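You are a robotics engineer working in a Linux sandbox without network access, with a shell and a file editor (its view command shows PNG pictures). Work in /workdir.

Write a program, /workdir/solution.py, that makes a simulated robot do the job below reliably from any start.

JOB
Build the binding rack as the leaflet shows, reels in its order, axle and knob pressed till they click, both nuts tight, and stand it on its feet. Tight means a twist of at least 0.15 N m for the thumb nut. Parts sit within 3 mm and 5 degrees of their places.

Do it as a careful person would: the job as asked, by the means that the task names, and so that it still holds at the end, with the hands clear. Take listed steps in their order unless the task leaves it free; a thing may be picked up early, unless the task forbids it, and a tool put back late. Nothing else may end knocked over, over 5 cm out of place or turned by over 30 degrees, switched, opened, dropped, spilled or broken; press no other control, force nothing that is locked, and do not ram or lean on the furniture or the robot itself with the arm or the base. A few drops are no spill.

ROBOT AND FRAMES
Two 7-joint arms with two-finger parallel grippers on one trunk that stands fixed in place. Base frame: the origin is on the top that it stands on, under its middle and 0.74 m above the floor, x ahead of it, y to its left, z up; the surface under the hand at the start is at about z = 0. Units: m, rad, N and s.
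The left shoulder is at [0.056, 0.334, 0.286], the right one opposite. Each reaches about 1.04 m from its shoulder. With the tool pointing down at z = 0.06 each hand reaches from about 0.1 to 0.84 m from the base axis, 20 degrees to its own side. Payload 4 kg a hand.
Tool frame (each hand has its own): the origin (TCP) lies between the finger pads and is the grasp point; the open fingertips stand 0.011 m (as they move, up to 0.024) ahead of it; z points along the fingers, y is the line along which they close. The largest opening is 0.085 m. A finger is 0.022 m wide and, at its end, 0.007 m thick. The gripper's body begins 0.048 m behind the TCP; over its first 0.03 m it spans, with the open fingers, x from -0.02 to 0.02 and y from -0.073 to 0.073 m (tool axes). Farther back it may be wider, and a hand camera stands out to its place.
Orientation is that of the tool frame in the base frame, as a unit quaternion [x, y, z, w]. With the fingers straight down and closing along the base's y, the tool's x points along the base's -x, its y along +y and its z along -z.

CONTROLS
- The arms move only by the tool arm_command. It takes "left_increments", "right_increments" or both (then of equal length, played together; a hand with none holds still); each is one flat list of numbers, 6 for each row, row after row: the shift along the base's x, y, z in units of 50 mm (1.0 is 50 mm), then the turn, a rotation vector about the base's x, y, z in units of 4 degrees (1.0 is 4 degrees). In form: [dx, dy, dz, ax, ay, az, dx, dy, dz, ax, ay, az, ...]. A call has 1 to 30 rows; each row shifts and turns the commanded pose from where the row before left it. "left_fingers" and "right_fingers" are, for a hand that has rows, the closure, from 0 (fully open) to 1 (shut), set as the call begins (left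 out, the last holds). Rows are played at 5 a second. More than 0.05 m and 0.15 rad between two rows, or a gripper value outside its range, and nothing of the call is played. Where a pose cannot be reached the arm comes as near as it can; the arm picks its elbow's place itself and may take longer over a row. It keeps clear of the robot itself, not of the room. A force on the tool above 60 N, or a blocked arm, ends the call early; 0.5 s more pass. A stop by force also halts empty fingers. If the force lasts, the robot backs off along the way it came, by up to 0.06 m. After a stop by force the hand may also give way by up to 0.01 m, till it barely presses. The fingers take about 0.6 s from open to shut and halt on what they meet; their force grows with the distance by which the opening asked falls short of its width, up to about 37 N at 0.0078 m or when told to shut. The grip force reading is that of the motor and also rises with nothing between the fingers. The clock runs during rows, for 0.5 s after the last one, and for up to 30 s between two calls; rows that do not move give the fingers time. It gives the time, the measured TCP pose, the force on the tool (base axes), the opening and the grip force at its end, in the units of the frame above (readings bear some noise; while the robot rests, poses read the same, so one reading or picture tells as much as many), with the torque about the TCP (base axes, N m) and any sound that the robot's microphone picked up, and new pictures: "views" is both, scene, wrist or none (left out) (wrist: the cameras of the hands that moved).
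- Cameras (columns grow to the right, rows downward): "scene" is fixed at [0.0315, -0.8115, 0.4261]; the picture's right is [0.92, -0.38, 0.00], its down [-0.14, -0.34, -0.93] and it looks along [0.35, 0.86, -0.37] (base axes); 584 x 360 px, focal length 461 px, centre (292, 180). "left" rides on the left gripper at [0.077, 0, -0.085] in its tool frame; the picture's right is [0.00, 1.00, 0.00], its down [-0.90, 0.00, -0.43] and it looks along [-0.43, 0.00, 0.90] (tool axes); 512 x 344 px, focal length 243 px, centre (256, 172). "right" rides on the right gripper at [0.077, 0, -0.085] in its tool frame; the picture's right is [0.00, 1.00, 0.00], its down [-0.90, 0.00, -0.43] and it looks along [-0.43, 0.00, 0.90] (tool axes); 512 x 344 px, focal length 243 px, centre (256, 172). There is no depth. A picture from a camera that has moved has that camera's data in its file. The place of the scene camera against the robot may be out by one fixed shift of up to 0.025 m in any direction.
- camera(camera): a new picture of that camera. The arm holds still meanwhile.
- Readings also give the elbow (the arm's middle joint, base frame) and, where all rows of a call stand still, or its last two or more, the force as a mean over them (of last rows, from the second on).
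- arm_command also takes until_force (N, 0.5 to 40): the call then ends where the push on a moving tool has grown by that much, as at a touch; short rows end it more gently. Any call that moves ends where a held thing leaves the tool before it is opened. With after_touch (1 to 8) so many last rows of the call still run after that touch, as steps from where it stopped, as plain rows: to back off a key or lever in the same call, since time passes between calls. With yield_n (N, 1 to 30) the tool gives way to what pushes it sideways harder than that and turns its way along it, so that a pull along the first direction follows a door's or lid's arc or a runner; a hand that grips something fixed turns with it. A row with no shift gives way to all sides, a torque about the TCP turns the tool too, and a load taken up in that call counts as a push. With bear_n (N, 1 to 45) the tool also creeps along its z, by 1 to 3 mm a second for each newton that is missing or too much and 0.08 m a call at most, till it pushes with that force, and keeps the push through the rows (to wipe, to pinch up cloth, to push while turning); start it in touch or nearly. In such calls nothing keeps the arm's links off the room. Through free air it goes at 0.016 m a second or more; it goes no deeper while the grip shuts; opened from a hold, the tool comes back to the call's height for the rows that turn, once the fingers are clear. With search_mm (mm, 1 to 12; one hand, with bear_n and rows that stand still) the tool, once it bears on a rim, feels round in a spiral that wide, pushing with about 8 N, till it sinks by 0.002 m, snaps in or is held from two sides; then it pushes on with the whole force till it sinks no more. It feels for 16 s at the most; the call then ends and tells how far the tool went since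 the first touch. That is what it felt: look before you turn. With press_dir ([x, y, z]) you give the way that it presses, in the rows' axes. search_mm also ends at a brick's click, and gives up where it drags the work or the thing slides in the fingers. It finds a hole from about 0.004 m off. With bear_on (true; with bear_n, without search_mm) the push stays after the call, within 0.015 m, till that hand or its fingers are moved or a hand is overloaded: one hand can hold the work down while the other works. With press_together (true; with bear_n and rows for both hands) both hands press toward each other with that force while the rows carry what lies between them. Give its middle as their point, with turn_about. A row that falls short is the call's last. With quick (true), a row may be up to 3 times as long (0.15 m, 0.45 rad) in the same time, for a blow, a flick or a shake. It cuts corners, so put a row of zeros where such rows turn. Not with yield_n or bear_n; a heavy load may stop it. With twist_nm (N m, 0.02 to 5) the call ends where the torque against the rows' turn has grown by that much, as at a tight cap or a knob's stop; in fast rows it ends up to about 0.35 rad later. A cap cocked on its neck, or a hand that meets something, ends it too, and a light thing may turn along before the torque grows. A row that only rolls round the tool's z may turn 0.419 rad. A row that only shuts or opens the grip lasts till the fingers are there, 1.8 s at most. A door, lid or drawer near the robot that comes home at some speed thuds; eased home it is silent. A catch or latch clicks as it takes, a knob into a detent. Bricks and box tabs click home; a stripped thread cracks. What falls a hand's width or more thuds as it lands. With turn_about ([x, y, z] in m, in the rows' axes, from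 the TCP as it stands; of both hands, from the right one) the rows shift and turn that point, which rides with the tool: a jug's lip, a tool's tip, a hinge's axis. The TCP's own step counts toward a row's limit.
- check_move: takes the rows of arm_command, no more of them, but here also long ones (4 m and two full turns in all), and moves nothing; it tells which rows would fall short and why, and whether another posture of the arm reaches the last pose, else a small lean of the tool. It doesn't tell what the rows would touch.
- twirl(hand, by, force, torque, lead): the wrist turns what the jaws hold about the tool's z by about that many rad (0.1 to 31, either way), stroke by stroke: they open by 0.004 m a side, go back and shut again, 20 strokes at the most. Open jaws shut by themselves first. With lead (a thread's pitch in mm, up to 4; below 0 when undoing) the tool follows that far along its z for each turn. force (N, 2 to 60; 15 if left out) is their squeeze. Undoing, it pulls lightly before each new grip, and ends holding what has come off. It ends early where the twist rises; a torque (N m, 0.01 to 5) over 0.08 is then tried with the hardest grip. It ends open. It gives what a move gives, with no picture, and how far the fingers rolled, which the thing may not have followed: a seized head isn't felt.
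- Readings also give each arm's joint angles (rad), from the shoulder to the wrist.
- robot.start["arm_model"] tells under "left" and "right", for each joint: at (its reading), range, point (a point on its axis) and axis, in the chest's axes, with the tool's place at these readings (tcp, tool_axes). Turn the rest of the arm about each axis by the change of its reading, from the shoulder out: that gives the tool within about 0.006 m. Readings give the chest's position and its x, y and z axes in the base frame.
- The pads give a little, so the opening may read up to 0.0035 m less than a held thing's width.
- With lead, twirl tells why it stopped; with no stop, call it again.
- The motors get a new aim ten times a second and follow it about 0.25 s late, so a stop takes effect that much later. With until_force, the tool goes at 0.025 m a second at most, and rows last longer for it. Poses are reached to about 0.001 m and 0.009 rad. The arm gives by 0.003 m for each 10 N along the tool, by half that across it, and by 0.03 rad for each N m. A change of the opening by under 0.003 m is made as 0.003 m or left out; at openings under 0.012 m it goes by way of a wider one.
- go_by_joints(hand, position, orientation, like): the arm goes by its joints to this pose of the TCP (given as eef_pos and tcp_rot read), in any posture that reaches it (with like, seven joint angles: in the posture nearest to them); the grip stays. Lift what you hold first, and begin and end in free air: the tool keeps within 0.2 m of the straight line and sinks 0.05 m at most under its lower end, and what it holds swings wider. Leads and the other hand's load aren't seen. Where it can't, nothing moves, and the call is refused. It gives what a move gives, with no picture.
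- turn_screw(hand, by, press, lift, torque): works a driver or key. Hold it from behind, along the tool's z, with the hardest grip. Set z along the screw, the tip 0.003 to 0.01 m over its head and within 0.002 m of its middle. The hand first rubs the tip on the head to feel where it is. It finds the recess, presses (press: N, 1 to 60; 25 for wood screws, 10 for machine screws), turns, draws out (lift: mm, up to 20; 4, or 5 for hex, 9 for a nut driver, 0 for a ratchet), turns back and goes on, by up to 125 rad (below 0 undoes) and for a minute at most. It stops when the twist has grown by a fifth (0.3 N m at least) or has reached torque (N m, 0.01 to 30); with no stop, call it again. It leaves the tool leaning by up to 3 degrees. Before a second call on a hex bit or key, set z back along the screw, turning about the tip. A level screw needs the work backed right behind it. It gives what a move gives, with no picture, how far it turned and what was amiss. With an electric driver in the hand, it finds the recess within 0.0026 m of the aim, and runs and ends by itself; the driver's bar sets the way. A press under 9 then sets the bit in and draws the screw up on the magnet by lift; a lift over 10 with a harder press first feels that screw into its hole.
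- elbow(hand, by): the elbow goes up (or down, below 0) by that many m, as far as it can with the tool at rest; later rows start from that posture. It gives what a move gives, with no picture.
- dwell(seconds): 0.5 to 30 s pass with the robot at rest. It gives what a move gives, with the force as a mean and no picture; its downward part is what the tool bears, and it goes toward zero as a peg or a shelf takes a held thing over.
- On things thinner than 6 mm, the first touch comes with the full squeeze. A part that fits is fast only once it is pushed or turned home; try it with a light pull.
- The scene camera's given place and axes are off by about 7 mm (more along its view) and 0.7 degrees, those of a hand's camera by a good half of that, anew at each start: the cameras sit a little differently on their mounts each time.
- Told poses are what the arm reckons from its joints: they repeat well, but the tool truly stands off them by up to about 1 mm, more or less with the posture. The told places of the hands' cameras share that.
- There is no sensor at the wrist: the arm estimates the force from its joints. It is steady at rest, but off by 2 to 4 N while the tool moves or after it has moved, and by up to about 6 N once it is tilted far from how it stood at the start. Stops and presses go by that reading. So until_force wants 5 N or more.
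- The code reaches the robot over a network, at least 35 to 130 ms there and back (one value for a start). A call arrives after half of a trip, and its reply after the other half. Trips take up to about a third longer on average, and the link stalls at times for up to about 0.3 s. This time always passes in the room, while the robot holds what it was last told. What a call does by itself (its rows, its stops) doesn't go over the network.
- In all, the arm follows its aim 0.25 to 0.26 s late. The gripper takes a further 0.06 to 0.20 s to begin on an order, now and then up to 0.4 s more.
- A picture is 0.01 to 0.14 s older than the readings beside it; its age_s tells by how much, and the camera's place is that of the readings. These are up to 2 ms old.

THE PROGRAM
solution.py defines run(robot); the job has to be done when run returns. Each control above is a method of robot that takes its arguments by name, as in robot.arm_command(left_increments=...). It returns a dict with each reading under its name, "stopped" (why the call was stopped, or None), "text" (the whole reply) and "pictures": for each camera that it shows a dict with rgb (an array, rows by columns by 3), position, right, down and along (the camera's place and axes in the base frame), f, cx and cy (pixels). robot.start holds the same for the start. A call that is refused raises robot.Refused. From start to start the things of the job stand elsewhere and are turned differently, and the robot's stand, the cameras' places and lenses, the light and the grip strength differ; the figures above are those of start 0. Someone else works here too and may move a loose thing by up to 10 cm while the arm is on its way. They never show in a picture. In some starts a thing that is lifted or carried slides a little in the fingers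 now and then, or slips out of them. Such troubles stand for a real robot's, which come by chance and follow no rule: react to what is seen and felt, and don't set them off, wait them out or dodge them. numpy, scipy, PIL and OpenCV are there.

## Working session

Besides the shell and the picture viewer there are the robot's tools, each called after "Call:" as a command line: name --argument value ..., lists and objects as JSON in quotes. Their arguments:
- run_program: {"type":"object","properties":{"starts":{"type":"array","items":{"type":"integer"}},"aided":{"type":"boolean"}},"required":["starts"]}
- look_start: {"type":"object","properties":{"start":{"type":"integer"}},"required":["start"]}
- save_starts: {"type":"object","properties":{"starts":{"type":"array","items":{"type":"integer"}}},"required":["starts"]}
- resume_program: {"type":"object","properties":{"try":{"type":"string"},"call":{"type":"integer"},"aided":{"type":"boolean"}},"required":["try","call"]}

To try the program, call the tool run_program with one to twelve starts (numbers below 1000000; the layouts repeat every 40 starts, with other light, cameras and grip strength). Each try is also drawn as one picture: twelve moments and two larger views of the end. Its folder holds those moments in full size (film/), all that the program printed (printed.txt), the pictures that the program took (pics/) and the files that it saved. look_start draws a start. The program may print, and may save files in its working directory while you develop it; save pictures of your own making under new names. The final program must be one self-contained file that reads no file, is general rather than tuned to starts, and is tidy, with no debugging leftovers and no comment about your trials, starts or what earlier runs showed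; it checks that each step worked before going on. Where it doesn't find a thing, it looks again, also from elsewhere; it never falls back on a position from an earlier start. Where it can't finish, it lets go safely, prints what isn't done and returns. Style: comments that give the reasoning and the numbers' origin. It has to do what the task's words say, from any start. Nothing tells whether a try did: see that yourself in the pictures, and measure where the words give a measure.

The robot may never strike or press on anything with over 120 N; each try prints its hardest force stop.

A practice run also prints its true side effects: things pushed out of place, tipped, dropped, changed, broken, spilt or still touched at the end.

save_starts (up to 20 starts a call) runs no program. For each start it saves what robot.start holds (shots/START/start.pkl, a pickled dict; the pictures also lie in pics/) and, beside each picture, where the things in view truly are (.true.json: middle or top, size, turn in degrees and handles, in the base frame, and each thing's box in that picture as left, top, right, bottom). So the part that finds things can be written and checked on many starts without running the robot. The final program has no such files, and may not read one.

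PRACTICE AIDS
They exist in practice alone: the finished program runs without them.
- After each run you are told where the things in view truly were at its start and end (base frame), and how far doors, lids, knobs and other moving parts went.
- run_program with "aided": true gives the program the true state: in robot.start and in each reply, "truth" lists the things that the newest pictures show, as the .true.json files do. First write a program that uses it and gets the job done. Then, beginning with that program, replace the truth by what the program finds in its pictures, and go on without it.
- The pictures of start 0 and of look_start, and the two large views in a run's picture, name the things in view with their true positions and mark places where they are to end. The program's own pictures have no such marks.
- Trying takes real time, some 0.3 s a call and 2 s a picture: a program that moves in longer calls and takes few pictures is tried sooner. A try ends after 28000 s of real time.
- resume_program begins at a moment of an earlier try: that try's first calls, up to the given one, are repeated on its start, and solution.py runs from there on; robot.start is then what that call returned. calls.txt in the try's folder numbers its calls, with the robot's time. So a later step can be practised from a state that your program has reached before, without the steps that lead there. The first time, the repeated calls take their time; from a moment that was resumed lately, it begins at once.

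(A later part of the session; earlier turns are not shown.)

```bash
cd /workdir && cat src/d_view.py src/e_motion.py src/f_fit.py
```

```text
# ------------------------------------------------------------------------------- pictures
class View:
    """One picture, with the camera's true pose and what hides parts of it.

    mount is this camera's error on its mount (shift and turn in its own axes). It is shared
    between the camera's views, so calibrating it corrects them all.
    """

    def __init__(self, picture, mount, tool, opening, robot_parts):
        self.rgb = picture['rgb']
        self.smooth = cv2.GaussianBlur(self.rgb.astype(np.float32), (0, 0), 0.7)
        axes = np.array([picture['right'], picture['down'], picture['along']]).T
        self.told = Pose(picture['position'], Rotation.from_matrix(axes).as_matrix())
        self.f, self.centre = picture['f'], np.array([picture['cx'], picture['cy']]) - 0.5
        self.mount, self.tool, self.opening, self.robot_parts = mount, tool, opening, robot_parts

    @property
    def camera(self):
        return self.told @ Pose(self.mount[:3], from_rotvec(self.mount[3:]))

    def project(self, points):
        local = self.camera.local(points)
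        return self.centre + self.f * local[..., :2] / np.maximum(local[..., 2:], 1e-3)

    def at_height(self, pixels, z):
        """Where the rays through these pixels meet a level plane."""
        camera, pixels = self.camera, np.asarray(pixels, float)
        rays = np.concatenate([(pixels - self.centre) / self.f, np.ones_like(pixels[..., :1])], -1) @ camera.R.T
        return camera.p + rays * (z - camera.p[2]) / np.minimum(rays[..., 2:], -1e-3)

    def sample(self, points, image=None):
        """Colours at a two-dimensional array of points."""
        return read(self.smooth if image is None else image, self.project(points))

    def sees(self, points, blockers=None, border=3):
        """Which points are in the picture and not behind the fingers, the robot or blockers."""
        shape, points = np.shape(points)[:-1], np.reshape(points, (-1, 3))
        pixels, eye = self.project(points), self.camera.p
        seen = ((pixels > border) & (pixels < np.array(self.rgb.shape[1::-1]) - 1 - border)).all(1)
        inside = np.flatnonzero(seen)
        start = self.tool.local(eye)
        span = self.tool.local(points[inside]) - start
        span[np.abs(span) < 1e-9] = 1e-9
        for pose, half in hand_boxes(self.opening)[:5]:
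            a, b = (pose.p - half - 0.0015 - start) / span, (pose.p + half + 0.0015 - start) / span
            enter, leave = np.minimum(a, b).max(1), np.maximum(a, b).min(1)
            seen[inside[(enter < leave) & (enter < 1) & (leave > 0)]] = False
        spheres = self.robot_parts if blockers is None else np.vstack([self.robot_parts, blockers])
        rays, to_spheres = (points[inside] - eye).astype(np.float32), (spheres[:, :3] - eye).astype(np.float32)
        lengths = np.linalg.norm(rays, axis=1, keepdims=True)
        along = rays / lengths @ to_spheres.T
        limit = np.sqrt(np.maximum((to_spheres ** 2).sum(1) - spheres[:, 3] ** 2, 0)).astype(np.float32)
        seen[inside[((along > limit) & (along < lengths)).any(1)]] = False
        return seen.reshape(shape)


def read(image, pixels):
    pixels = np.clip(pixels, -1e4, 1e4).astype(np.float32)
    return cv2.remap(image, pixels[..., 0], pixels[..., 1], cv2.INTER_LINEAR, borderMode=cv2.BORDER_REPLICATE)


def plane_grid(xs, ys, z=0.0):
    """Points of a level grid: x along the rows' index, y along the columns'."""
    return np.stack([*np.meshgrid(xs, ys, indexing='ij'), np.full((len(xs), len(ys)), z)], -1)


def hsv(colours):
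    """Hue in degrees (red lies at 0, from -60 up), saturation and brightness."""
    colours = np.asarray(colours, np.float32)
    h, s, v = cv2.cvtColor(colours.reshape(-1, 1, 3), cv2.COLOR_RGB2HSV).reshape(-1, 3).T
    return (a.reshape(colours.shape[:-1]) for a in (np.where(h > 315, h - 360, h), s, v))


def find_corner(views):
    """x of the wall ahead and y of the wall on the left (None where not seen).

    Both run along the base's axes, and show as lines where grey bench meets brown panelling.
    """
    cell = 0.005
    xs, ys = np.arange(-0.1, 0.9, cell), np.arange(-0.7, 0.95, cell)
    grid, votes = plane_grid(xs, ys), [np.zeros(len(xs)), np.zeros(len(ys))]
    for view in views:
        hue, saturation, bright = hsv(view.sample(grid))
        seen = view.sees(grid)
        bench = seen & (saturation < 0.35) & (bright > 30)
        wall = seen & (saturation > 0.55) & (hue > 5) & (hue < 42)
        for axis in (0, 1):
            edge = np.all([np.roll(bench, k, axis) for k in (1, 3, 6)]
                          + [np.roll(wall, -k, axis) for k in (1, 3, 6, 15)], axis=0)
            votes[axis] += edge.sum(1 - axis)
    corner = []
    for values, count, least in zip((xs, ys), votes, (0.6, 0.36)):
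        count = np.convolve(count * (values > least) * (values < values[-16]), [1, 1, 1], 'same')
        corner.append(values[count.argmax()] if count.max() > 20 else None)
    return corner


# ------------------------------------------------------------------------ moving the hands
class Way:
    """A planned run of one hand through some poses, with its first and last posture."""

    def __init__(self, cost, hand, poses, q, q_end, tag):
        self.cost, self.hand, self.poses, self.q, self.q_end, self.tag = cost, hand, poses, q, q_end, tag


class Hands:
    """The robot's controls, with planning against what is known of the bench."""

    def __init__(self, robot):
        self.robot, self.reading = robot, robot.start
        self.arms = {hand: Arm(robot.start, hand) for hand in HANDS}
        self.mounts = {hand: np.zeros(6) for hand in HANDS}
        self.held = dict.fromkeys(HANDS)         # the thing in each hand
        self.hold = dict.fromkeys(HANDS)         # and its pose in the tool frame
        self.way_out = dict.fromkeys(HANDS)      # see withdraw()
        self.things = []
        self.heard = []
        # Until they are seen, the walls count as just clear of the arms, and all up to the
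        # top of the axle as solid.
        reach = np.vstack([self.body(hand) for hand in HANDS])
        self.corner = (reach[:, :2] + reach[:, 3:]).max(0).clip(min=(0.64, 0.39))
        self.floor = 0.23

    # ---- state
    def pose(self, hand):
        return Pose(self.reading[hand + '_eef_pos'],
                    Rotation.from_quat(self.reading[hand + '_tcp_rot']).as_matrix())

    def joints(self, hand):
        return np.array(self.reading[hand + '_joint angles'])

    def opening(self, hand):
        return self.reading[hand + '_gripper_width']

    def force(self, hand):
        return np.array(self.reading[hand + '_ft_force'])

    def body(self, hand):
        return self.arms[hand].body(self.joints(hand), self.opening(hand))

    def call(self, control, **arguments):
        self.reading = getattr(self.robot, control)(**arguments)
        self.heard += [text[6:].strip() for text in self.reading['text'].splitlines()
                       if text.startswith('heard:')]
        for hand, thing in self.held.items():
            if thing is not None:
                thing.pose = self.pose(hand) @ self.hold[hand]
        return self.reading['stopped']

    def view(self, hand, picture):
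        return View(picture, self.mounts[hand], self.pose(hand), self.opening(hand),
                    np.vstack([MAST, self.arms[hand].column, self.body(other(hand))]))

    def look(self, hand):
        """A picture from this hand, once it has come to rest."""
        self.rest(hand)
        return self.view(hand, self.robot.camera(camera=hand)['pictures'][hand])

    # ---- straight moves
    def rows(self, hand, rows, **options):
        """Play rows of (shift, rotation vector); gives the reason if the call was stopped."""
        rows = np.reshape(rows, (-1, 6)) / np.repeat([0.05, np.radians(4)], 3)
        for first in range(0, len(rows), 30):
            options[hand + '_increments'] = rows[first:first + 30].ravel().tolist()
            stopped = self.call('arm_command', **options)
            if stopped:
                return stopped
        return None

    def rest(self, hand, rows=1, **options):
        return self.rows(hand, np.zeros((rows, 6)), **options)

    def move(self, hand, goal, step=0.02, touch=None):
        """Go straight to a pose. With touch (N), stop at such a push and tell if there was one."""
        now = self.pose(hand)
        change = np.append(goal.p - now.p, to_rotvec(goal.R @ now.R.T))
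        shift, spin = now.distance(goal)
        count = int(max(shift / step, spin / 0.08)) + 1
        # Shorter first and last rows keep the lagging arm on the line and let it settle.
        shares = np.r_[0.5, np.ones(count - 1), 0.35, 0.15] / count
        stopped = self.rows(hand, np.outer(shares, change), **({'until_force': touch} if touch else {}))
        self.check_hold(hand)
        if stopped and not (touch and 'as much as was asked' in stopped):
            raise Trouble(f'the {hand} hand was {stopped}')
        if not stopped and not touch and self.pose(hand).distance(goal)[0] > 0.006:
            raise Trouble(f'the {hand} hand fell short of its goal')
        return bool(stopped)

    def settle(self, hand, goal, point=(0, 0, 0)):
        """Go to a pose, and bring one point of the tool frame as near to its place as can be.

        The controller ignores changes of under about 1 mm, so each correction rides on a
        small hop.
        """
        self.move(hand, goal)
        for _ in range(3):
            self.rest(hand)
            error = goal.at(point) - self.pose(hand).at(point)
            if np.linalg.norm(error) < 0.0007:
                break
            self.rows(hand, [[*(error + 0.0015 * Z), 0, 0, 0], [0, 0, -0.0015, 0, 0, 0]])

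    def roll(self, hand, angle, step=0.4, **options):
        """Roll about the tool's z, in rows of at most step; gives the reason if it was stopped."""
        count = int(abs(angle) / step) + 1
        return self.rows(hand, [[0, 0, 0, *self.pose(hand).R[:, 2] * angle / count]] * count + [[0] * 6], **options)

    def press(self, hand):
        """Push down harder and harder, then ease off; tells whether there was a click.

        The arm is springy, so that a step of 2 mm adds about 5 N. Push fits take 45 N at most.
        """
        self.heard.clear()
        top, free, steps = self.pose(hand).p[2], self.force(hand)[2], 0
        while not self.clicked() and self.force(hand)[2] - free < 50 and steps < 20:
            if self.rows(hand, [[0, 0, -0.002, 0, 0, 0], [0] * 6]):
                return self.clicked()
            steps += 1
        spring = self.pose(hand).p[2] - (top - 0.002 * steps)
        self.rows(hand, [[0, 0, spring / 4, 0, 0, 0]] * 4 + [[0] * 6])
        return self.clicked()

    def clicked(self):
        return any('snap' in sound or 'click' in sound for sound in self.heard)

    def set_opening(self, hand, opening):
        if abs(self.opening(hand) - opening) > 0.002 or opening == 0:
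            self.rest(hand, **{hand + '_fingers': float(np.clip(1 - opening / FULL_OPENING, 0, 1))})

    def check_hold(self, hand):
        thing = self.held[hand]
        if thing is not None and self.opening(hand) < min(thing.gripped - 0.003, 0.7 * thing.gripped):
            self.held[hand] = None
            thing.lost = True
            raise Trouble(f'the {thing.name} slipped out of the {hand} hand')

    def withdraw(self, hand):
        """Leave close quarters by the way in: straight up to a height, then to a pose.

        Whoever takes the hand close to something notes these in way_out, with the opening
        for empty fingers, so that it also gets out when a step breaks off.
        """
        if self.way_out[hand]:
            opening, height, pose = self.way_out[hand]
            if self.held[hand] is None:
                self.set_opening(hand, opening)
            if self.pose(hand).p[2] < height - 0.003:
                self.move(hand, self.pose(hand).raised(height - self.pose(hand).p[2]), step=0.012)
            self.move(hand, pose)
            self.way_out[hand] = None

    # ---- planning
    def room(self, hand, opening=None, load=None, mate=None, others=None, without=None):
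        """The obstacles for one arm.

        load is (thing, its pose in the tool frame), and mate the thing that it goes onto or
        comes off. others are spheres for the other arm, if that is not where it will be.
        without is a thing to leave out.
        """
        if load is None and self.held[hand] is not None:
            load = self.held[hand], self.hold[hand]
        gone = load[0] if load else without
        carried = [gone, *gone.riders] if gone else []
        mates = [t for t in ([mate, *mate.riders] if mate else []) if t not in carried]
        return Room(self.arms[hand], spheres_of(t for t in self.things if t not in carried + mates and not t.lost),
                    np.vstack([MAST, self.body(other(hand)) if others is None else others]),
                    self.corner, self.floor, self.opening(hand) if opening is None else opening,
                    load[0].boxes(load[1]) if load else [], spheres_of(mates))

    def ways(self, hand, options, **room):
        """Plan options of (cost, poses, tag); gives each option's best Way, the best first."""
        ways = {}
        if options:
            for cost, k, *ends in self.room(hand, **room).postures([o[:2] for o in options], self.joints(hand)):
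                _, poses, tag = options[k]
                across = max(0, poses[-1].p[1] * (-1 if hand == 'left' else 1))
                ways.setdefault(k, Way(cost + 4 * across, hand, poses, *ends, tag))
        return sorted(ways.values(), key=lambda way: way.cost)

    def travel(self, hand, q):
        """Go by the joints to a posture; False if no way is found.

        The controller has its own idea of what is too near to the robot. Where it refuses a
        move, a new way is sought with a wider berth.
        """
        arm = self.arms[hand]
        for berth in (0.02, 0.05, 0.08):
            path = self.room(hand, others=self.body(other(hand)) + [0, 0, 0, berth]).path(self.joints(hand), q)
            if path is None:
                return False
            try:
                for node in path:
                    for stage in self.stages(arm, self.joints(hand), node):
                        _, _, p, R = arm.forward(stage)
                        stopped = self.call('go_by_joints', hand=hand, position=p.tolist(), like=stage.tolist(),
                                            orientation=Rotation.from_matrix(R).as_quat().tolist())
                        self.check_hold(hand)
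                        if stopped:
                            raise Trouble(f'the {hand} arm was {stopped}')
                return True
            except self.robot.Refused:
                continue
        return False

    @classmethod
    def stages(cls, arm, q0, q1):
        """Split a joint move until it keeps well within what go_by_joints allows (0.2 m off
        the straight line, 0.05 m under its lower end), so that it has no cause for a detour."""
        p = arm.forward(np.linspace(q0, q1, 11))[2]
        off = np.linalg.norm(p - np.linspace(p[0], p[-1], 11), axis=1).max()
        if off < 0.1 and p[:, 2].min() > min(p[0, 2], p[-1, 2]) - 0.025:
            return [q1]
        return cls.stages(arm, q0, (q0 + q1) / 2) + cls.stages(arm, (q0 + q1) / 2, q1)

    def reach(self, ways):
        """Go to the first pose of the best of these ways that a path leads to, if any."""
        return next((way for way in ways[:6] if self.travel(way.hand, way.q)), None)

    def view_options(self, target, distance, sides, leans=(0.0,)):
        """Poses that put a point in the middle of the picture; the first side is preferred."""
        options = []
        for side, lean in itertools.product(sides, leans):
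            R = tool_axes(side, lean)
            pose = Pose(target - R @ (CAMERA_AT + distance * CAMERA_ALONG), R)
            options.append((abs(wrap(side - sides[0])) + 2 * abs(lean - leans[0]), [pose], None))
        return options


def other(hand):
    return HANDS[1 - HANDS.index(hand)]


# --------------------------------------------------------- measuring things by their edges
# How far a thing may be from where it is thought to be: shifts (m) and turns (rad).
ON_BENCH = np.array([0.02, 0.02, 1e-5, 1e-5, 1e-5, 0.2])
MOUNT_PLAY = np.array([0.004, 0.004, 0.008, 0.007, 0.007, 0.007])


def find_edges(view, points, tangents, out, reach):
    """Search across each outline point for the sharpest change of colour.

    Gives how far outward it lies (px), its contrast, and how many pixels the outline
    would move outward for a shift of the point along each axis.
    """
    camera = view.camera
    local = camera.local(points)
    slope = view.f / local[:, 2, None, None] * (
        camera.R.T[:2] - (local[:, :2] / local[:, 2:])[:, :, None] * camera.R.T[2])
    along = unit(np.einsum('nij,nj->ni', slope, tangents))
    normals = along[:, ::-1] * (1, -1)
    normals *= np.sign(np.einsum('ni,nij,nj->n', normals, slope, out))[:, None]
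    steps = np.arange(-reach - 0.75, reach + 0.76, 0.25)
    across = view.project(points)[:, None] + steps[:, None] * normals[:, None]
    profile = sum(read(view.smooth, across + k * along[:, None]) for k in (-1, 0, 1)) / 3
    change = np.linalg.norm(profile[:, 6:] - profile[:, :-6], axis=2)
    steps = steps[3:-3]
    best = (change * np.exp(-0.5 * (steps / reach) ** 2)).argmax(1)
    # The middle of the peak's upper half is steadier than its very top.
    peak = change[np.arange(len(best)), best]
    mass = np.maximum(change - 0.6 * peak[:, None], 0) * (np.abs(steps - steps[best, None]) <= 1.5) + 1e-9
    contrast = peak * ((best > 0) & (best < len(steps) - 1))
    return mass @ steps / mass.sum(1), contrast, np.einsum('ni,nij->nj', normals, slope)


def pad_outline(view):
    """The far edges and the tips of the finger pads, in the form of Thing.outline."""
    tip, half = finger_reach(view.opening) - 0.0004, FINGER_HALF - 0.0002
    edges = [(line((-half, y, tip - 0.005), (-half, y, tip - 0.026), 0.003), Z, -X) for y in (-1, 1)]
    edges += [(line((-0.007, y, tip), (0.007, y, tip), 0.002), X, Z) for y in (-1, 1)]
    points, tangents, out = (np.vstack([np.broadcast_to(edge[k], edge[0].shape) for edge in edges])
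                             for k in range(3))
    return view.tool.at(points * (1, view.opening / 2, 1)), tangents @ view.tool.R.T, out @ view.tool.R.T


def fit(views, things, scene, play=ON_BENCH, tool=None, reaches=(8, 5, 3, 2, 2), calibrate=False):
    """Move things, with their riders, till their outlines lie on the edges in the views.

    scene is all that may hide them. play says how freely each thing moves along and about
    the base's axes, or those of the tool that holds it. With calibrate, the cameras' mounts
    are fitted too: far things tell their turn, and the hand's own pads their shift. Gives
    for each thing the number of outline points in view, and the share that lie on an edge.
    """
    axes = tool.R if tool else np.eye(3)
    pivots = [tool.p if tool else thing.middle for thing in things]
    spheres = {t: t.balls() for t in scene if not t.lost}
    pieces = [(k, piece, np.vstack([np.zeros((0, 4))] + [
                  spheres[t] for t in spheres if t not in (piece, piece.carrier)]))
              for k, thing in enumerate(things) for piece in [thing, *thing.riders]]
    pieces += [(-1, None, None)] * calibrate
    mounts = list({id(view.mount): view.mount for view in views}.values()) if calibrate else []
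    # Blur makes outlines look a little wide or narrow: a seventh unknown for each thing.
    spread = np.concatenate([np.append(play, 0.5)] * len(things) + [MOUNT_PLAY] * len(mounts))
    total = np.concatenate([np.zeros(7 * len(things))] + mounts)

    def equations(view, reach, k, piece, hiding):
        """Gains, misses, weights and owners for a piece of thing k in one view; k = -1 is the pads."""
        camera = view.camera
        edges = pad_outline(view) if k < 0 else piece.outline(camera.p)
        seen = slice(None) if k < 0 else view.sees(edges[0], hiding, border=reach + 2)
        points, tangents, out = (a[seen] for a in edges)
        if len(points) < 4:
            return None
        miss, contrast, gain = find_edges(view, points, tangents, out, reach * (2 if k < 0 else 1))
        J = np.zeros((len(points), len(total)))
        if k >= 0:
            J[:, 7 * k:7 * k + 7] = np.hstack(
                [gain @ axes, np.cross(points - pivots[k], gain) @ axes, np.ones((len(points), 1))])
            miss = miss - total[7 * k + 6]
        for m, mount in enumerate(mounts):
            if mount is view.mount:
                J[:, 7 * len(things) + 6 * m:][:, :6] = -np.hstack(
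                    [gain @ camera.R, np.cross(points - camera.p, gain) @ camera.R])
        # An edge counts as met within 0.8 px, or close up within the 0.5 mm that parts are true to.
        slack = np.maximum(0.8, 0.0005 * np.linalg.norm(gain, axis=1))
        return J, miss, slack, np.clip((contrast - 3) / 12, 0, 1), np.full(len(points), k)

    for reach in reaches:
        parts = list(filter(None, (equations(view, reach, *piece) for view in views for piece in pieces)))
        if not parts:
            return [(0, 0.0)] * len(things)
        J, miss, slack, weight, owner = map(np.concatenate, zip(*parts))
        step = np.zeros(len(total))
        for scale in np.geomspace(reach, 0.2 * reach, 6):
            robust = weight / (1 + ((miss - J @ step) / scale) ** 2)
            step = np.linalg.solve(J.T @ (robust[:, None] * J) + np.diag(spread ** -2),
                                   J.T @ (robust * miss) - total / spread ** 2)
        total += step
        for k, (thing, pivot) in enumerate(zip(things, pivots)):
            shift, spin = axes @ step[7 * k:7 * k + 3], from_rotvec(axes @ step[7 * k + 3:7 * k + 6])
            thing.pose = Pose(pivot + shift, spin) @ thing.pose.moved(-pivot)
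            pivots[k] = pivot + shift
        for m, mount in enumerate(mounts):
            mount += step[7 * len(things) + 6 * m:][:6]
    on_edge = (np.abs(miss - J @ step) < slack) & (weight > 0.25)
    return [((owner == k).sum(), on_edge[owner == k].sum() / max((owner == k).sum(), 1))
            for k in range(len(things))]


def refit(views, thing, scene, plays=(ON_BENCH,), tool=None):
    """Correct one thing's pose, if most of its outline is found; None if too little is in view.

    A wide search can latch onto a neighbour's edge and a narrow one fall short, so several
    are tried. A wider search, or more play, has to do clearly better to count.
    """
    before = best = thing.pose
    best_share, most = 0.55, 0
    for play, reaches in itertools.product(plays, ((3, 2, 2), (6, 4, 3, 2), (10, 6, 4, 3, 2))):
        thing.pose = before
        count, share = fit(views, [thing], scene, play, tool, reaches)[0]
        most = max(most, count)
        if count >= 8 and share > best_share:
            best, best_share = thing.pose, share + 0.07
    thing.pose = best
    return best is not before if most >= 8 else None
```

```bash
cd /workdir && sed -n 185,260p src/b_arm.py; cat src/g_find.py src/h_look.py
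```

```text
            above = middle[:, 2] - spread[:, 2] - self.floor
            above = np.where(above > -0.002, self.FAR, above) if may_touch and not self.floor \
                else above - 0.008
            clear = np.minimum(clear, np.minimum(
                above, (self.corner - middle[:, :2] - spread[:, :2]).min(1) - 0.015))
            middle = middle.astype(np.float32)
            apart = (middle ** 2).sum(1)[:, None] + (centres ** 2).sum(1) - 2 * middle @ centres.T
            i, j = np.nonzero(apart < (np.linalg.norm(half) + radii + self.FAR / 2) ** 2)
            beyond = np.abs(np.einsum('nij,ni->nj', axes[i], centres[j] - middle[i])) - half
            gap = np.linalg.norm(np.maximum(beyond, 0), axis=1) + np.minimum(beyond.max(1), 0)
            np.minimum.at(clear, i, gap - radii[j])
        return clear

    def link_clearance(self, joints):
        middles = self.arm.link_balls(joints)
        radii = self.arm.LINKS[:, 3] + 0.015
        walls = np.minimum((self.corner - middles[..., :2]).min(-1), middles[..., 2] - self.floor)
        # The upper arm's root cannot shun a wall that stands close by the shoulder.
        root = np.where(np.arange(len(radii)) < 3, 0.015, 0)
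        clear = (walls - radii + root).min(-1)
        cloud = self.cloud[self.cloud[:, 2] + self.cloud[:, 3] > middles[..., 2].min() - 0.12]
        centres = cloud[:, :3].astype(np.float32)
        for k, radius in enumerate(radii):
            middle = middles[:, k].astype(np.float32)
            apart = (middle ** 2).sum(1)[:, None] + (centres ** 2).sum(1) - 2 * middle @ centres.T
            clear = np.minimum(clear, (np.sqrt(np.maximum(apart, 0)) - cloud[:, 3]).min(1) - radius)
        return np.minimum(clear, self.FAR)

    def line_clearance(self, p, R):
        """The hand's least clearance along each of the lines that sample_lines gives."""
        return self.hand_clearance(p.reshape(-1, 3), R.reshape(-1, 3, 3)).reshape(p.shape[:2]).min(1)

    def clearance(self, q):
        joints, _, p, R = self.arm.forward(q)
        return np.minimum(self.hand_clearance(p, R), self.link_clearance(joints))

    def postures(self, options, q_now):
        """Rank ways to run through a few tool poses in straight lines.

        options is a list of (cost, poses), all with equally many poses. Gives a list of
        (cost, option's index, postures at the first and the last pose), the best first.
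        """
        p, R = sample_lines([poses for _, poses in options])
        steps, clear = p.shape[1], self.line_clearance(p, R)
        tries = np.array(list(itertools.product(
            np.flatnonzero(clear > 0), np.radians([0, -12, 12, -25, 25, -45, 45]), (1, -1))))
        if not len(tries):
            return []
        index, swivel = tries[:, 0].astype(int), tries[:, 1]
        q, good = self.arm.inverse(p[index, 0], R[index, 0], swivel, tries[:, 2])
        first, strain, links = q.copy(), np.zeros(len(q)), np.full(len(q), self.FAR)
        alive = np.flatnonzero(good & self.arm.within(q))
        for step in range(steps):
            if not len(alive):
                return []
            new, good = self.arm.follow(q[alive], p[index[alive], step], R[index[alive], step], 2)
            good &= self.arm.within(new) & (np.abs(new - q[alive]).max(1) < 0.45)
            q[alive] = new
            strain[alive] = np.maximum(strain[alive], self.arm.strain(new))
            if step % 2 == 0 or step == steps - 1:
                links[alive] = np.minimum(links[alive], self.link_clearance(self.arm.forward(new)[0]))
            alive = alive[good & (links[alive] > 0)]
        cost = (np.array([c for c, _ in options])[index] + strain + 0.4 * np.abs(swivel)
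                + 80 * np.maximum(0.015 - clear[index], 0) + 30 * np.maximum(0.035 - links, 0)
                + 0.15 * np.abs(first - q_now).max(1) + 0.03 * np.abs(first - q_now).sum(1))
        return [(cost[k], index[k], first[k], q[k]) for k in alive[np.argsort(cost[alive])]]

    def path(self, q0, q1):
        """Postures that lead from q0 to q1 in straight joint moves, or None.

        The way keeps 15 mm beyond the margins, less only as near an end as is needed there.
        """
        ends = np.array([q0, q1])
        end_clear, end_p = self.clearance(ends), self.arm.forward(ends)[2]

        def free(a, b):
# ---------------------------------------------------------------- finding things by colour
CELL = 0.002


def balanced(view):
    """The picture with the bench's grey set to 100, whatever the light and the colour cast."""
    _, saturation, bright = hsv(view.smooth[:200:4, ::4])
    grey = view.smooth[:200:4, ::4][(saturation < 0.25) & (bright > 50) & (bright < 200)]
    return view.smooth * (100 / np.median(grey, axis=0) if len(grey) > 200 else 0.85).astype(np.float32)


class Map:
    """A patch of the bench from above, at height z: the median of the views that see it.

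    What stands higher shows at another place in each view, and so drops out.
    """

    def __init__(self, views, low, high, z, hiding):
        self.grid = plane_grid(np.arange(low[0], high[0], CELL), np.arange(low[1], high[1], CELL), z)
        size, hiding, layers = self.grid.shape[1::-1], spheres_of(hiding), []
        coarse = cv2.resize(self.grid, (size[0] // 4, size[1] // 4), interpolation=cv2.INTER_AREA)
        for view in views:
            layers.append(view.sample(self.grid, balanced(view)))
            layers[-1][cv2.resize(view.sees(coarse, hiding).astype(np.float32), size) < 0.99] = np.inf
        layers = np.sort(layers, axis=0)
        count = np.isfinite(layers).sum(0, keepdims=True)
        self.seen = count[0, :, :, 0] > 0
        self.rgb = sum(np.take_along_axis(layers, k.clip(0), 0)[0] for k in ((count - 1) // 2, count // 2)) / 2
        self.rgb[~self.seen] = 100
        self.hue, self.saturation, self.bright = hsv(self.rgb)

    def mean(self, values, stencil):
        """Mean of values under a stencil laid on each cell, and the share of it that is seen."""
        def under(a):
            return cv2.filter2D(a.astype(np.float32), -1, (stencil / stencil.sum()).astype(np.float32),
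                                borderType=cv2.BORDER_CONSTANT)
        share = under(self.seen)
        return under(values * self.seen) / np.maximum(share, 0.01), share

    def match(self, values, inside, outside):
        """How much more of values lies inside a shape than round it; 0 where little is seen."""
        (within, share), (around, _) = self.mean(values, inside), self.mean(values, outside)
        return (within - around) * np.clip(share / 0.8, 0, 1)

    def looks_like(self, thing):
        """How much each cell has the colour of this thing, from 0 to 1."""
        if thing.kind in BOARDS:
            return (self.hue > 15) & (self.hue < 39) & (self.saturation > 0.3) & (self.saturation < 0.75)
        if thing.kind == 'reel':
            return has_colour(self.hue, self.saturation, thing.colour)
        return np.minimum(np.abs(np.log(self.against_bench())).max(2) / 0.35, 1)

    def against_bench(self):
        """Each cell's colour over that of the bench round it, which may lie in shadow."""
        rgb = self.rgb.clip(1, 255)
        return rgb / cv2.medianBlur(rgb.astype(np.uint8), 29)

    def peaks(self, score, least):
        """Cells of the local best scores, the best first."""
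        top, cells = (score == cv2.dilate(score, np.ones((21, 21)))) & (score > least), []
        for cell in sorted(zip(*np.nonzero(top)), key=lambda cell: -score[cell]):
            if all(np.hypot(*np.subtract(cell, better)) > 10 for better in cells):
                cells.append(cell)
        return cells


def ring(inner, outer):
    reach = int(outer / CELL)
    distance = np.hypot(*np.mgrid[-reach:reach + 1, -reach:reach + 1]) * CELL
    return (distance >= inner) & (distance <= outer)


def resting_poses(kind, fallen=False):
    """A thing's attitudes on the bench, over the origin. A fallen one has its own x up."""
    if kind in BOARDS:
        return [lying(0 * Z, yaw) for yaw in np.radians(np.arange(0, 180 if kind == 'holder' else 360, 6))]
    if not fallen:
        return [Pose()]
    radius, height, _ = TURNED[kind]
    side = Pose((height / 2, 0, radius + 0.002 * (kind == 'axle')), turn(Y, -np.pi / 2))
    return [lying(0 * Z, yaw) @ side
            for yaw in np.radians(np.arange(0, 360 if kind == 'axle' else 180, 4 if height > 0.05 else 15))]


def find_shapes(bench, model, poses, least):
    """Places where the bench shows a thing's shape and colour: (score, thing), the best first."""
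    if model.kind in BOARDS:
        shape = BOARDS[model.kind][0]
    else:
        shape = np.vstack([circle(TURNED[model.kind][0], 16, z * Z)[0] for z in (0, model.height)])
    values, reach = bench.looks_like(model), 75
    best, best_pose = np.zeros(values.shape, np.float32), np.zeros(values.shape, int)
    for k, pose in enumerate(poses):
        corners = np.round(pose.at(shape)[:, 1::-1] / CELL + reach).astype(np.int32)
        inside = np.zeros((2 * reach + 1,) * 2, np.uint8)
        cv2.fillPoly(inside, [corners if model.kind in BOARDS else cv2.convexHull(corners)], 1)
        score = bench.match(values, inside, cv2.dilate(inside, ring(0, 0.016).astype(np.uint8)) - inside)
        best_pose[score > best] = k
        best = np.maximum(best, score)
    return [(best[cell], Thing(model.kind, poses[best_pose[cell]].moved(flat(bench.grid[cell])), model.colour))
            for cell in bench.peaks(best, least)]


def has_colour(hue, saturation, colour):
    return (np.abs(hue - REEL_HUES[colour]) < {'red': 13, 'yellow': 9}.get(colour, 25)) & (saturation > 0.3)


def find_reels(bench):
    found = []
    for colour in REEL_HUES:
        score = bench.match(has_colour(bench.hue, bench.saturation, colour), ring(0.008, 0.027), ring(0.042, 0.054))
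        found += [(score[cell], Thing('reel', lying(flat(bench.grid[cell])), colour))
                  for cell in bench.peaks(score, 0.6)]
    return found


def find_small_parts(bench):
    """Spacers, nuts and the knob: spots that differ from the bench round them.

    Against the bench, brass has at least 1.5 times as much green as blue. A spacer has
    at least 1.14 times as much red as green, and the knob is just dark.
    """
    ratio = bench.against_bench()
    score = bench.match(bench.looks_like(Thing('spacer', Pose())), ring(0, 0.011), ring(0.021, 0.029))
    tints = np.dstack([bench.mean(ratio[..., k], ring(0, 0.010))[0] for k in range(3)])
    found = []
    for cell in bench.peaks(score, 0.6):
        red, green, blue = tints[cell]
        if green > 1.35 * blue or green < 0.75:
            kind = 'nut' if green > 1.35 * blue else 'spacer' if red > 1.075 * green else 'knob'
            found.append((score[cell], Thing(kind, lying(flat(bench.grid[cell])))))
    return found


def find_leaflet(views, corner):
    """Slide the sheet's border along the wall ahead till it is white inside and darker outside."""
    places = plane_grid(corner[0] - np.arange(0.15, 0.30, 0.006),
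                        corner[1] - np.arange(0.2, BENCH_WIDTH - 0.2, 0.006)).reshape(-1, 3)
    points, out = border(SHEET_SHAPE, 0.03)
    score = np.zeros(len(places))
    for view in views:
        white = balanced(view).min(2)
        inside, outside = (view.sample(places[:, None] + SHEET.at(points + k * out), white) for k in (-0.007, 0.007))
        score += np.clip(inside - outside, -40, 40).mean(1)
    return Thing('leaflet', lying(places[score.argmax()]))


def read_leaflet(views, leaflet):
    """The reels' colours in their order, or None if the views leave any doubt."""
    sheet, colours = leaflet.pose @ SHEET, list(REEL_HUES)
    spots = sheet.at(np.array(LEAFLET_REELS)[:, None] + [(0, y, 0) for y in (-0.006, 0, 0.006)])
    votes = np.zeros((4, 4))
    for view in views:
        hue, saturation, _ = hsv(view.sample(spots, balanced(view)))
        seen = view.sees(spots) & (sheet.local(view.camera.p)[2] > 0.1)
        for k, colour in enumerate(colours):
            votes[:, k] += (seen & has_colour(hue, saturation + 0.05, colour)).sum(1)
    first, second = np.sort(votes)[:, :-3:-1].T
    if len(set(votes.argmax(1))) == 4 and (first >= 3 + 2 * second).all():
        return [colours[k] for k in votes.argmax(1)]
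    return None


def support(views, thing, scene):
    """The share of a thing's outline that lies on edges just where it is thought to be."""
    with supposing(thing, thing.pose):
        count, share = fit(views, [thing], scene, play=ON_BENCH.clip(max=0.001), reaches=(2.5,))[0]
    return share * min(1, count / 12)


def room_taken(thing, others, gap=0.0):
    """Whether a thing would stand where one of these things, or sets of spheres, is."""
    own = spheres_of([thing, *thing.riders])
    cloud = np.vstack([o if isinstance(o, np.ndarray) else o.balls() for o in others] + [np.zeros((0, 4))])
    apart = np.linalg.norm(own[:, None, :3] - cloud[:, :3], axis=2) - own[:, 3:] - cloud[:, 3]
    return bool((apart < gap).any())


def detect(views, low, high, kinds, known, robot_parts, least_share=0.55):
    """Things of these kinds that stand on the bench between two corners, besides the known.

    Colour proposes them; they count once their outline fits. The likeliest come first.
    """
    tall = [t for t in known if t.height > 0.05 or t.kind in ('frame', 'leaflet')]
    proposals = []
    if kinds & {'cheek', 'holder', 'reel'}:
        bench = Map(views, low, high, 0.015, tall)
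        proposals += find_reels(bench) if 'reel' in kinds else []
        for kind in sorted(kinds & {'cheek', 'holder'}):
            proposals += find_shapes(bench, Thing(kind, Pose()), resting_poses(kind), 0.66)
    if kinds & {'spacer', 'nut', 'knob'}:
        proposals += find_small_parts(Map(views, low, high, 0.008, tall))
    found = {}
    for score, thing in sorted(proposals, key=lambda proposal: -proposal[0]):
        if not room_taken(thing, [*known, *found, robot_parts], -0.012):
            count, share = fit(views, [thing], known, reaches=(6, 4, 3, 2))[0]
            if count >= 12 and share >= least_share:
                found[thing] = score * share
    return sorted(found, key=lambda thing: -found[thing])


def locate(views, low, high, thing, known, robot_parts):
    """Where one missing thing lies between two corners, upright or fallen; None if nowhere."""
    tall = [t for t in known if t.height > 0.05 or t.kind in ('frame', 'leaflet')]
    bench = Map(views, low, high, min(TURNED.get(thing.kind, [BOARD])[0], 0.015), tall)
    best, best_share = None, 0.6
    for fallen in {'axle': [True]}.get(thing.kind, [False] + [True] * (thing.kind in TURNED)):
        proposals = [found.pose for _, found in find_shapes(bench, thing, resting_poses(thing.kind, fallen), 0.25)
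                     if not room_taken(found, [*known, robot_parts], -0.012)]
        for pose, reaches in itertools.product(proposals[:5], ((4, 3, 2), (10, 6, 4, 3, 2))):
            with supposing(thing, pose):
                count, share = fit(views, [thing], known + thing.riders, reaches=reaches)[0]
                if count >= 20 and share > best_share:
                    best, best_share = thing.pose, share
    return best


def identify(views, corner, robot_parts):
    """All things of the job in a set of views, or None; calibrates the cameras on the way."""
    low, high = corner - (BENCH_DEPTH, BENCH_WIDTH), corner - 0.005
    leaflet = find_leaflet(views, corner)
    fit(views, [leaflet], [], reaches=(10, 6, 4))
    large = detect(views, low, high, {'reel', 'cheek', 'holder'}, [leaflet], robot_parts, least_share=0)
    if sorted(t.name for t in large) != sorted(['cheek', 'cheek', 'holder'] + [c + ' reel' for c in REEL_HUES]):
        return None
    fit(views, large, large + [leaflet], reaches=(8, 6, 4, 3), calibrate=True)
    if fit(views, [leaflet], [], play=ON_BENCH.clip(min=0.002), reaches=(5, 3, 2))[0][1] < 0.5:
        return None
    # Of the two cheeks, the frame is the one with rods.
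    frame = max((t for t in large if t.kind == 'cheek'), key=lambda cheek: sum(
        support(views, Thing('rod', cheek.pose @ Pose(rod)), [leaflet]) for rod in RODS))
    frame.kind = frame.name = 'frame'
    # The holder's board looks the same both ways round; the parts on it do not.
    holder = next(t for t in large if t.kind == 'holder')
    holder.pose = max((holder.pose @ lying(0 * Z, yaw) for yaw in (0, np.pi)), key=lambda pose: sum(
        support(views, Thing(kind, pose @ seat), [leaflet]) for kind, seat in HOLDER_SEATS))
    for kind, seat in HOLDER_SEATS:
        Thing(kind, seat).put_on(holder, seat)
    things = [leaflet] + large + holder.riders
    found = detect(views, low, high, {'spacer', 'nut', 'knob'}, things, robot_parts)
    small = [t for kind, count in SMALL_PARTS.items() for t in [t for t in found if t.kind == kind][:count]]
    if len(small) < sum(SMALL_PARTS.values()):
        return None
    fit(views, large + small, things + small, reaches=(4, 3, 2, 2), calibrate=True)
    return things + small


# ------------------------------------------------------------------- keeping track of things
# A tour of the bench: hand, the point looked at, and the camera's heading in degrees. The
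# headings differ widely, which is what tells a camera's mount error from a thing's place.
# The right arm goes first, since the left one may stand close by a wall not yet seen.
TOUR = [('right', (0.42, 0.10), -90), ('right', (0.18, -0.15), 0), ('right', (0.30, -0.45), 90),
        ('right', (0.48, -0.25), -135), ('left', (0.33, 0.0), 90), ('left', (0.13, 0.22), 0),
        ('left', (0.48, 0.36), -90), ('left', (0.20, 0.50), -45)]
# In the fingers a thing can slide along the pads and turn between them, but little else.
# Mostly it has not, and then its place is known better from the taking than one view can tell.
IN_HAND = np.array([[0.0006, 0.0004, 0.0006, 0.005, 0.012, 0.005], [0.005, 0.0005, 0.005, 0.005, 0.15, 0.005]])


class Lookout(Hands):
    """Finds the things of the job, and finds them again."""

    def __init__(self, robot):
        super().__init__(robot)
        self.order, self.homes = None, {}
        self.fixtures = np.vstack([MAST] + [arm.column for arm in self.arms.values()])

    def all(self, kind):
        return [thing for thing in self.things if thing.kind == kind]

    def look_at(self, hand, point, side, distance=0.52):
        """A view of a point on the bench from about this heading, or None if out of reach."""
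        point = np.append(np.minimum(point[:2], self.corner - 0.12), 0)
        sides = side + np.radians([0, 20, -20, 40, -40, 70, -70])
        options = [(cost + 8 * more, poses, tag) for more in (0, 0.06)
                   for cost, poses, tag in self.view_options(point, distance + more, sides, (0.0, 0.25))]
        return self.look(hand) if self.reach(self.ways(hand, options)) else None

    def survey(self):
        """Find the walls and all things, read the leaflet, and calibrate the cameras."""
        views = [self.view(hand, self.robot.start['pictures'][hand]) for hand in HANDS]
        for shift in ((0, 0), (-0.06, 0.06), (0.06, -0.06)):
            for hand, point, side in TOUR:
                self.corner = np.array([old if new is None else new
                                        for old, new in zip(self.corner, find_corner(views))])
                view = self.look_at(hand, np.add(point, shift), np.radians(side) + 8 * shift[0])
                views += [view] if view else []
            self.things = identify(views, self.corner, self.fixtures) or []
            self.order = self.things and read_leaflet(views, self.all('leaflet')[0])
            if self.order:
                break
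            # Something may have been moved meanwhile, so the next tour counts alone.
            views = views[-1:]
        else:
            raise Trouble('not all parts were found, or the leaflet could not be read')
        self.floor = 0.0
        self.find_homes()

    def find_homes(self):
        """Each hand waits high up on its own side, as far out as the wall allows."""
        for hand, sign in zip(HANDS, (1, -1)):
            options = [(10 * k / 8, [Pose(self.arms[hand].shoulder * (1, 1, 0) + 0.25 * level(a) + 0.45 * Z,
                                          tool_axes(a))], None)
                       for k, a in enumerate(sign * np.radians(np.arange(45, -46, -15)))]
            self.homes[hand] = self.ways(hand, options, others=np.zeros((0, 4)))[0]

    def at_home(self, hand):
        """The arm's spheres when it is out of the other one's way."""
        return self.arms[hand].body(self.homes[hand].q, self.opening(hand))

    def go_home(self, hand):
        if np.abs(self.joints(hand) - self.homes[hand].q).max() > 0.3 and not self.reach([self.homes[hand]]):
            raise Trouble(f'the {hand} arm found no way back')

    def measure(self, view, thing):
        """Correct the pose of a thing that is not held; None if it is out of view."""
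        found = refit([view], thing, self.things)
        if found is False:
            thing.lost = True
            raise Trouble(f'the {thing.name} is no longer where it was')
        return found

    def measure_hold(self, view, hand):
        """Correct the pose of the held thing in the fingers, where it shows."""
        thing, tool = self.held[hand], self.pose(hand)
        refit([view], thing, [], IN_HAND, tool)
        self.hold[hand] = tool.inverse() @ thing.pose

    def free_hands(self, point):
        """The empty hands, the one on this point's side first."""
        return [hand for hand in HANDS[::1 if point[1] > 0 else -1] if self.held[hand] is None]

    def look_round(self, point, distance, count=3):
        """Views of a point from headings that lie at least 60 degrees apart."""
        views = []
        for hand in self.free_hands(point):
            self.go_home(other(hand))
            self.set_opening(hand, FULL_OPENING)
            options = [(2 * abs(lean) + 8 * more, poses, None) for more in (0, 0.08) for lean in (0.0, 0.3, -0.3)
                       for _, poses, _ in self.view_options(
                           point, distance + more, np.radians(np.arange(0, 360, 30)), [lean])]
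            while len(views) < count:
                fresh = [option for option in options
                         if all(abs(wrap(option[1][0].yaw - view.tool.yaw)) > 1 for view in views)]
                if not self.reach(self.ways(hand, fresh)):
                    break
                views.append(self.look(hand))
            if len(views) == count:
                break
        return views

    def searches(self, point):
        """Ever wider searches round a point, as views and the corners of what they cover."""
        low, high = self.corner - (BENCH_DEPTH, BENCH_WIDTH), self.corner - 0.005
        point = np.append(point[:2].clip(low + 0.05, high - 0.05), 0.02)
        for distance, reach in ((0.34, 0.17), (0.5, 0.4)):
            yield self.look_round(point, distance), (point[:2] - reach).clip(min=low), (point[:2] + reach).clip(max=high)
        views = []
        for hand, spot, side in TOUR:
            hand = hand if self.held[hand] is None else other(hand)
            self.go_home(other(hand))
            views += filter(None, [self.look_at(hand, spot, np.radians(side), 0.46)])
        yield views, low, high

    def find(self, thing, places):
        """Find a lost thing, at one of these places (carrier, seat) or else on the bench."""
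        known = [t for t in self.things if not t.lost and t.carrier is not thing]
        last = thing.pose
        # While something tall is astray, the hands stay above it.
        self.floor = 0.23 if thing.kind in ('frame', 'holder') else 0.0
        for views, low, high in self.searches(thing.middle):
            shares = []
            for carrier, seat in places:
                thing.put_on(carrier, seat)
                refit(views, carrier or thing, known + thing.riders)
                shares.append((support(views, thing, known + thing.riders), carrier, thing.seat))
            share, carrier, seat = max(shares, key=lambda entry: entry[0], default=(0, None, None))
            thing.put_on(None, last)
            if share < 0.6:
                carrier, seat = None, locate(views, low, high, thing, known, self.fixtures) if views else None
            if seat:
                thing.put_on(carrier, seat)
                thing.lost, self.floor = False, 0.0
                return
        raise Trouble(f'the {thing.name} is nowhere to be seen')
```

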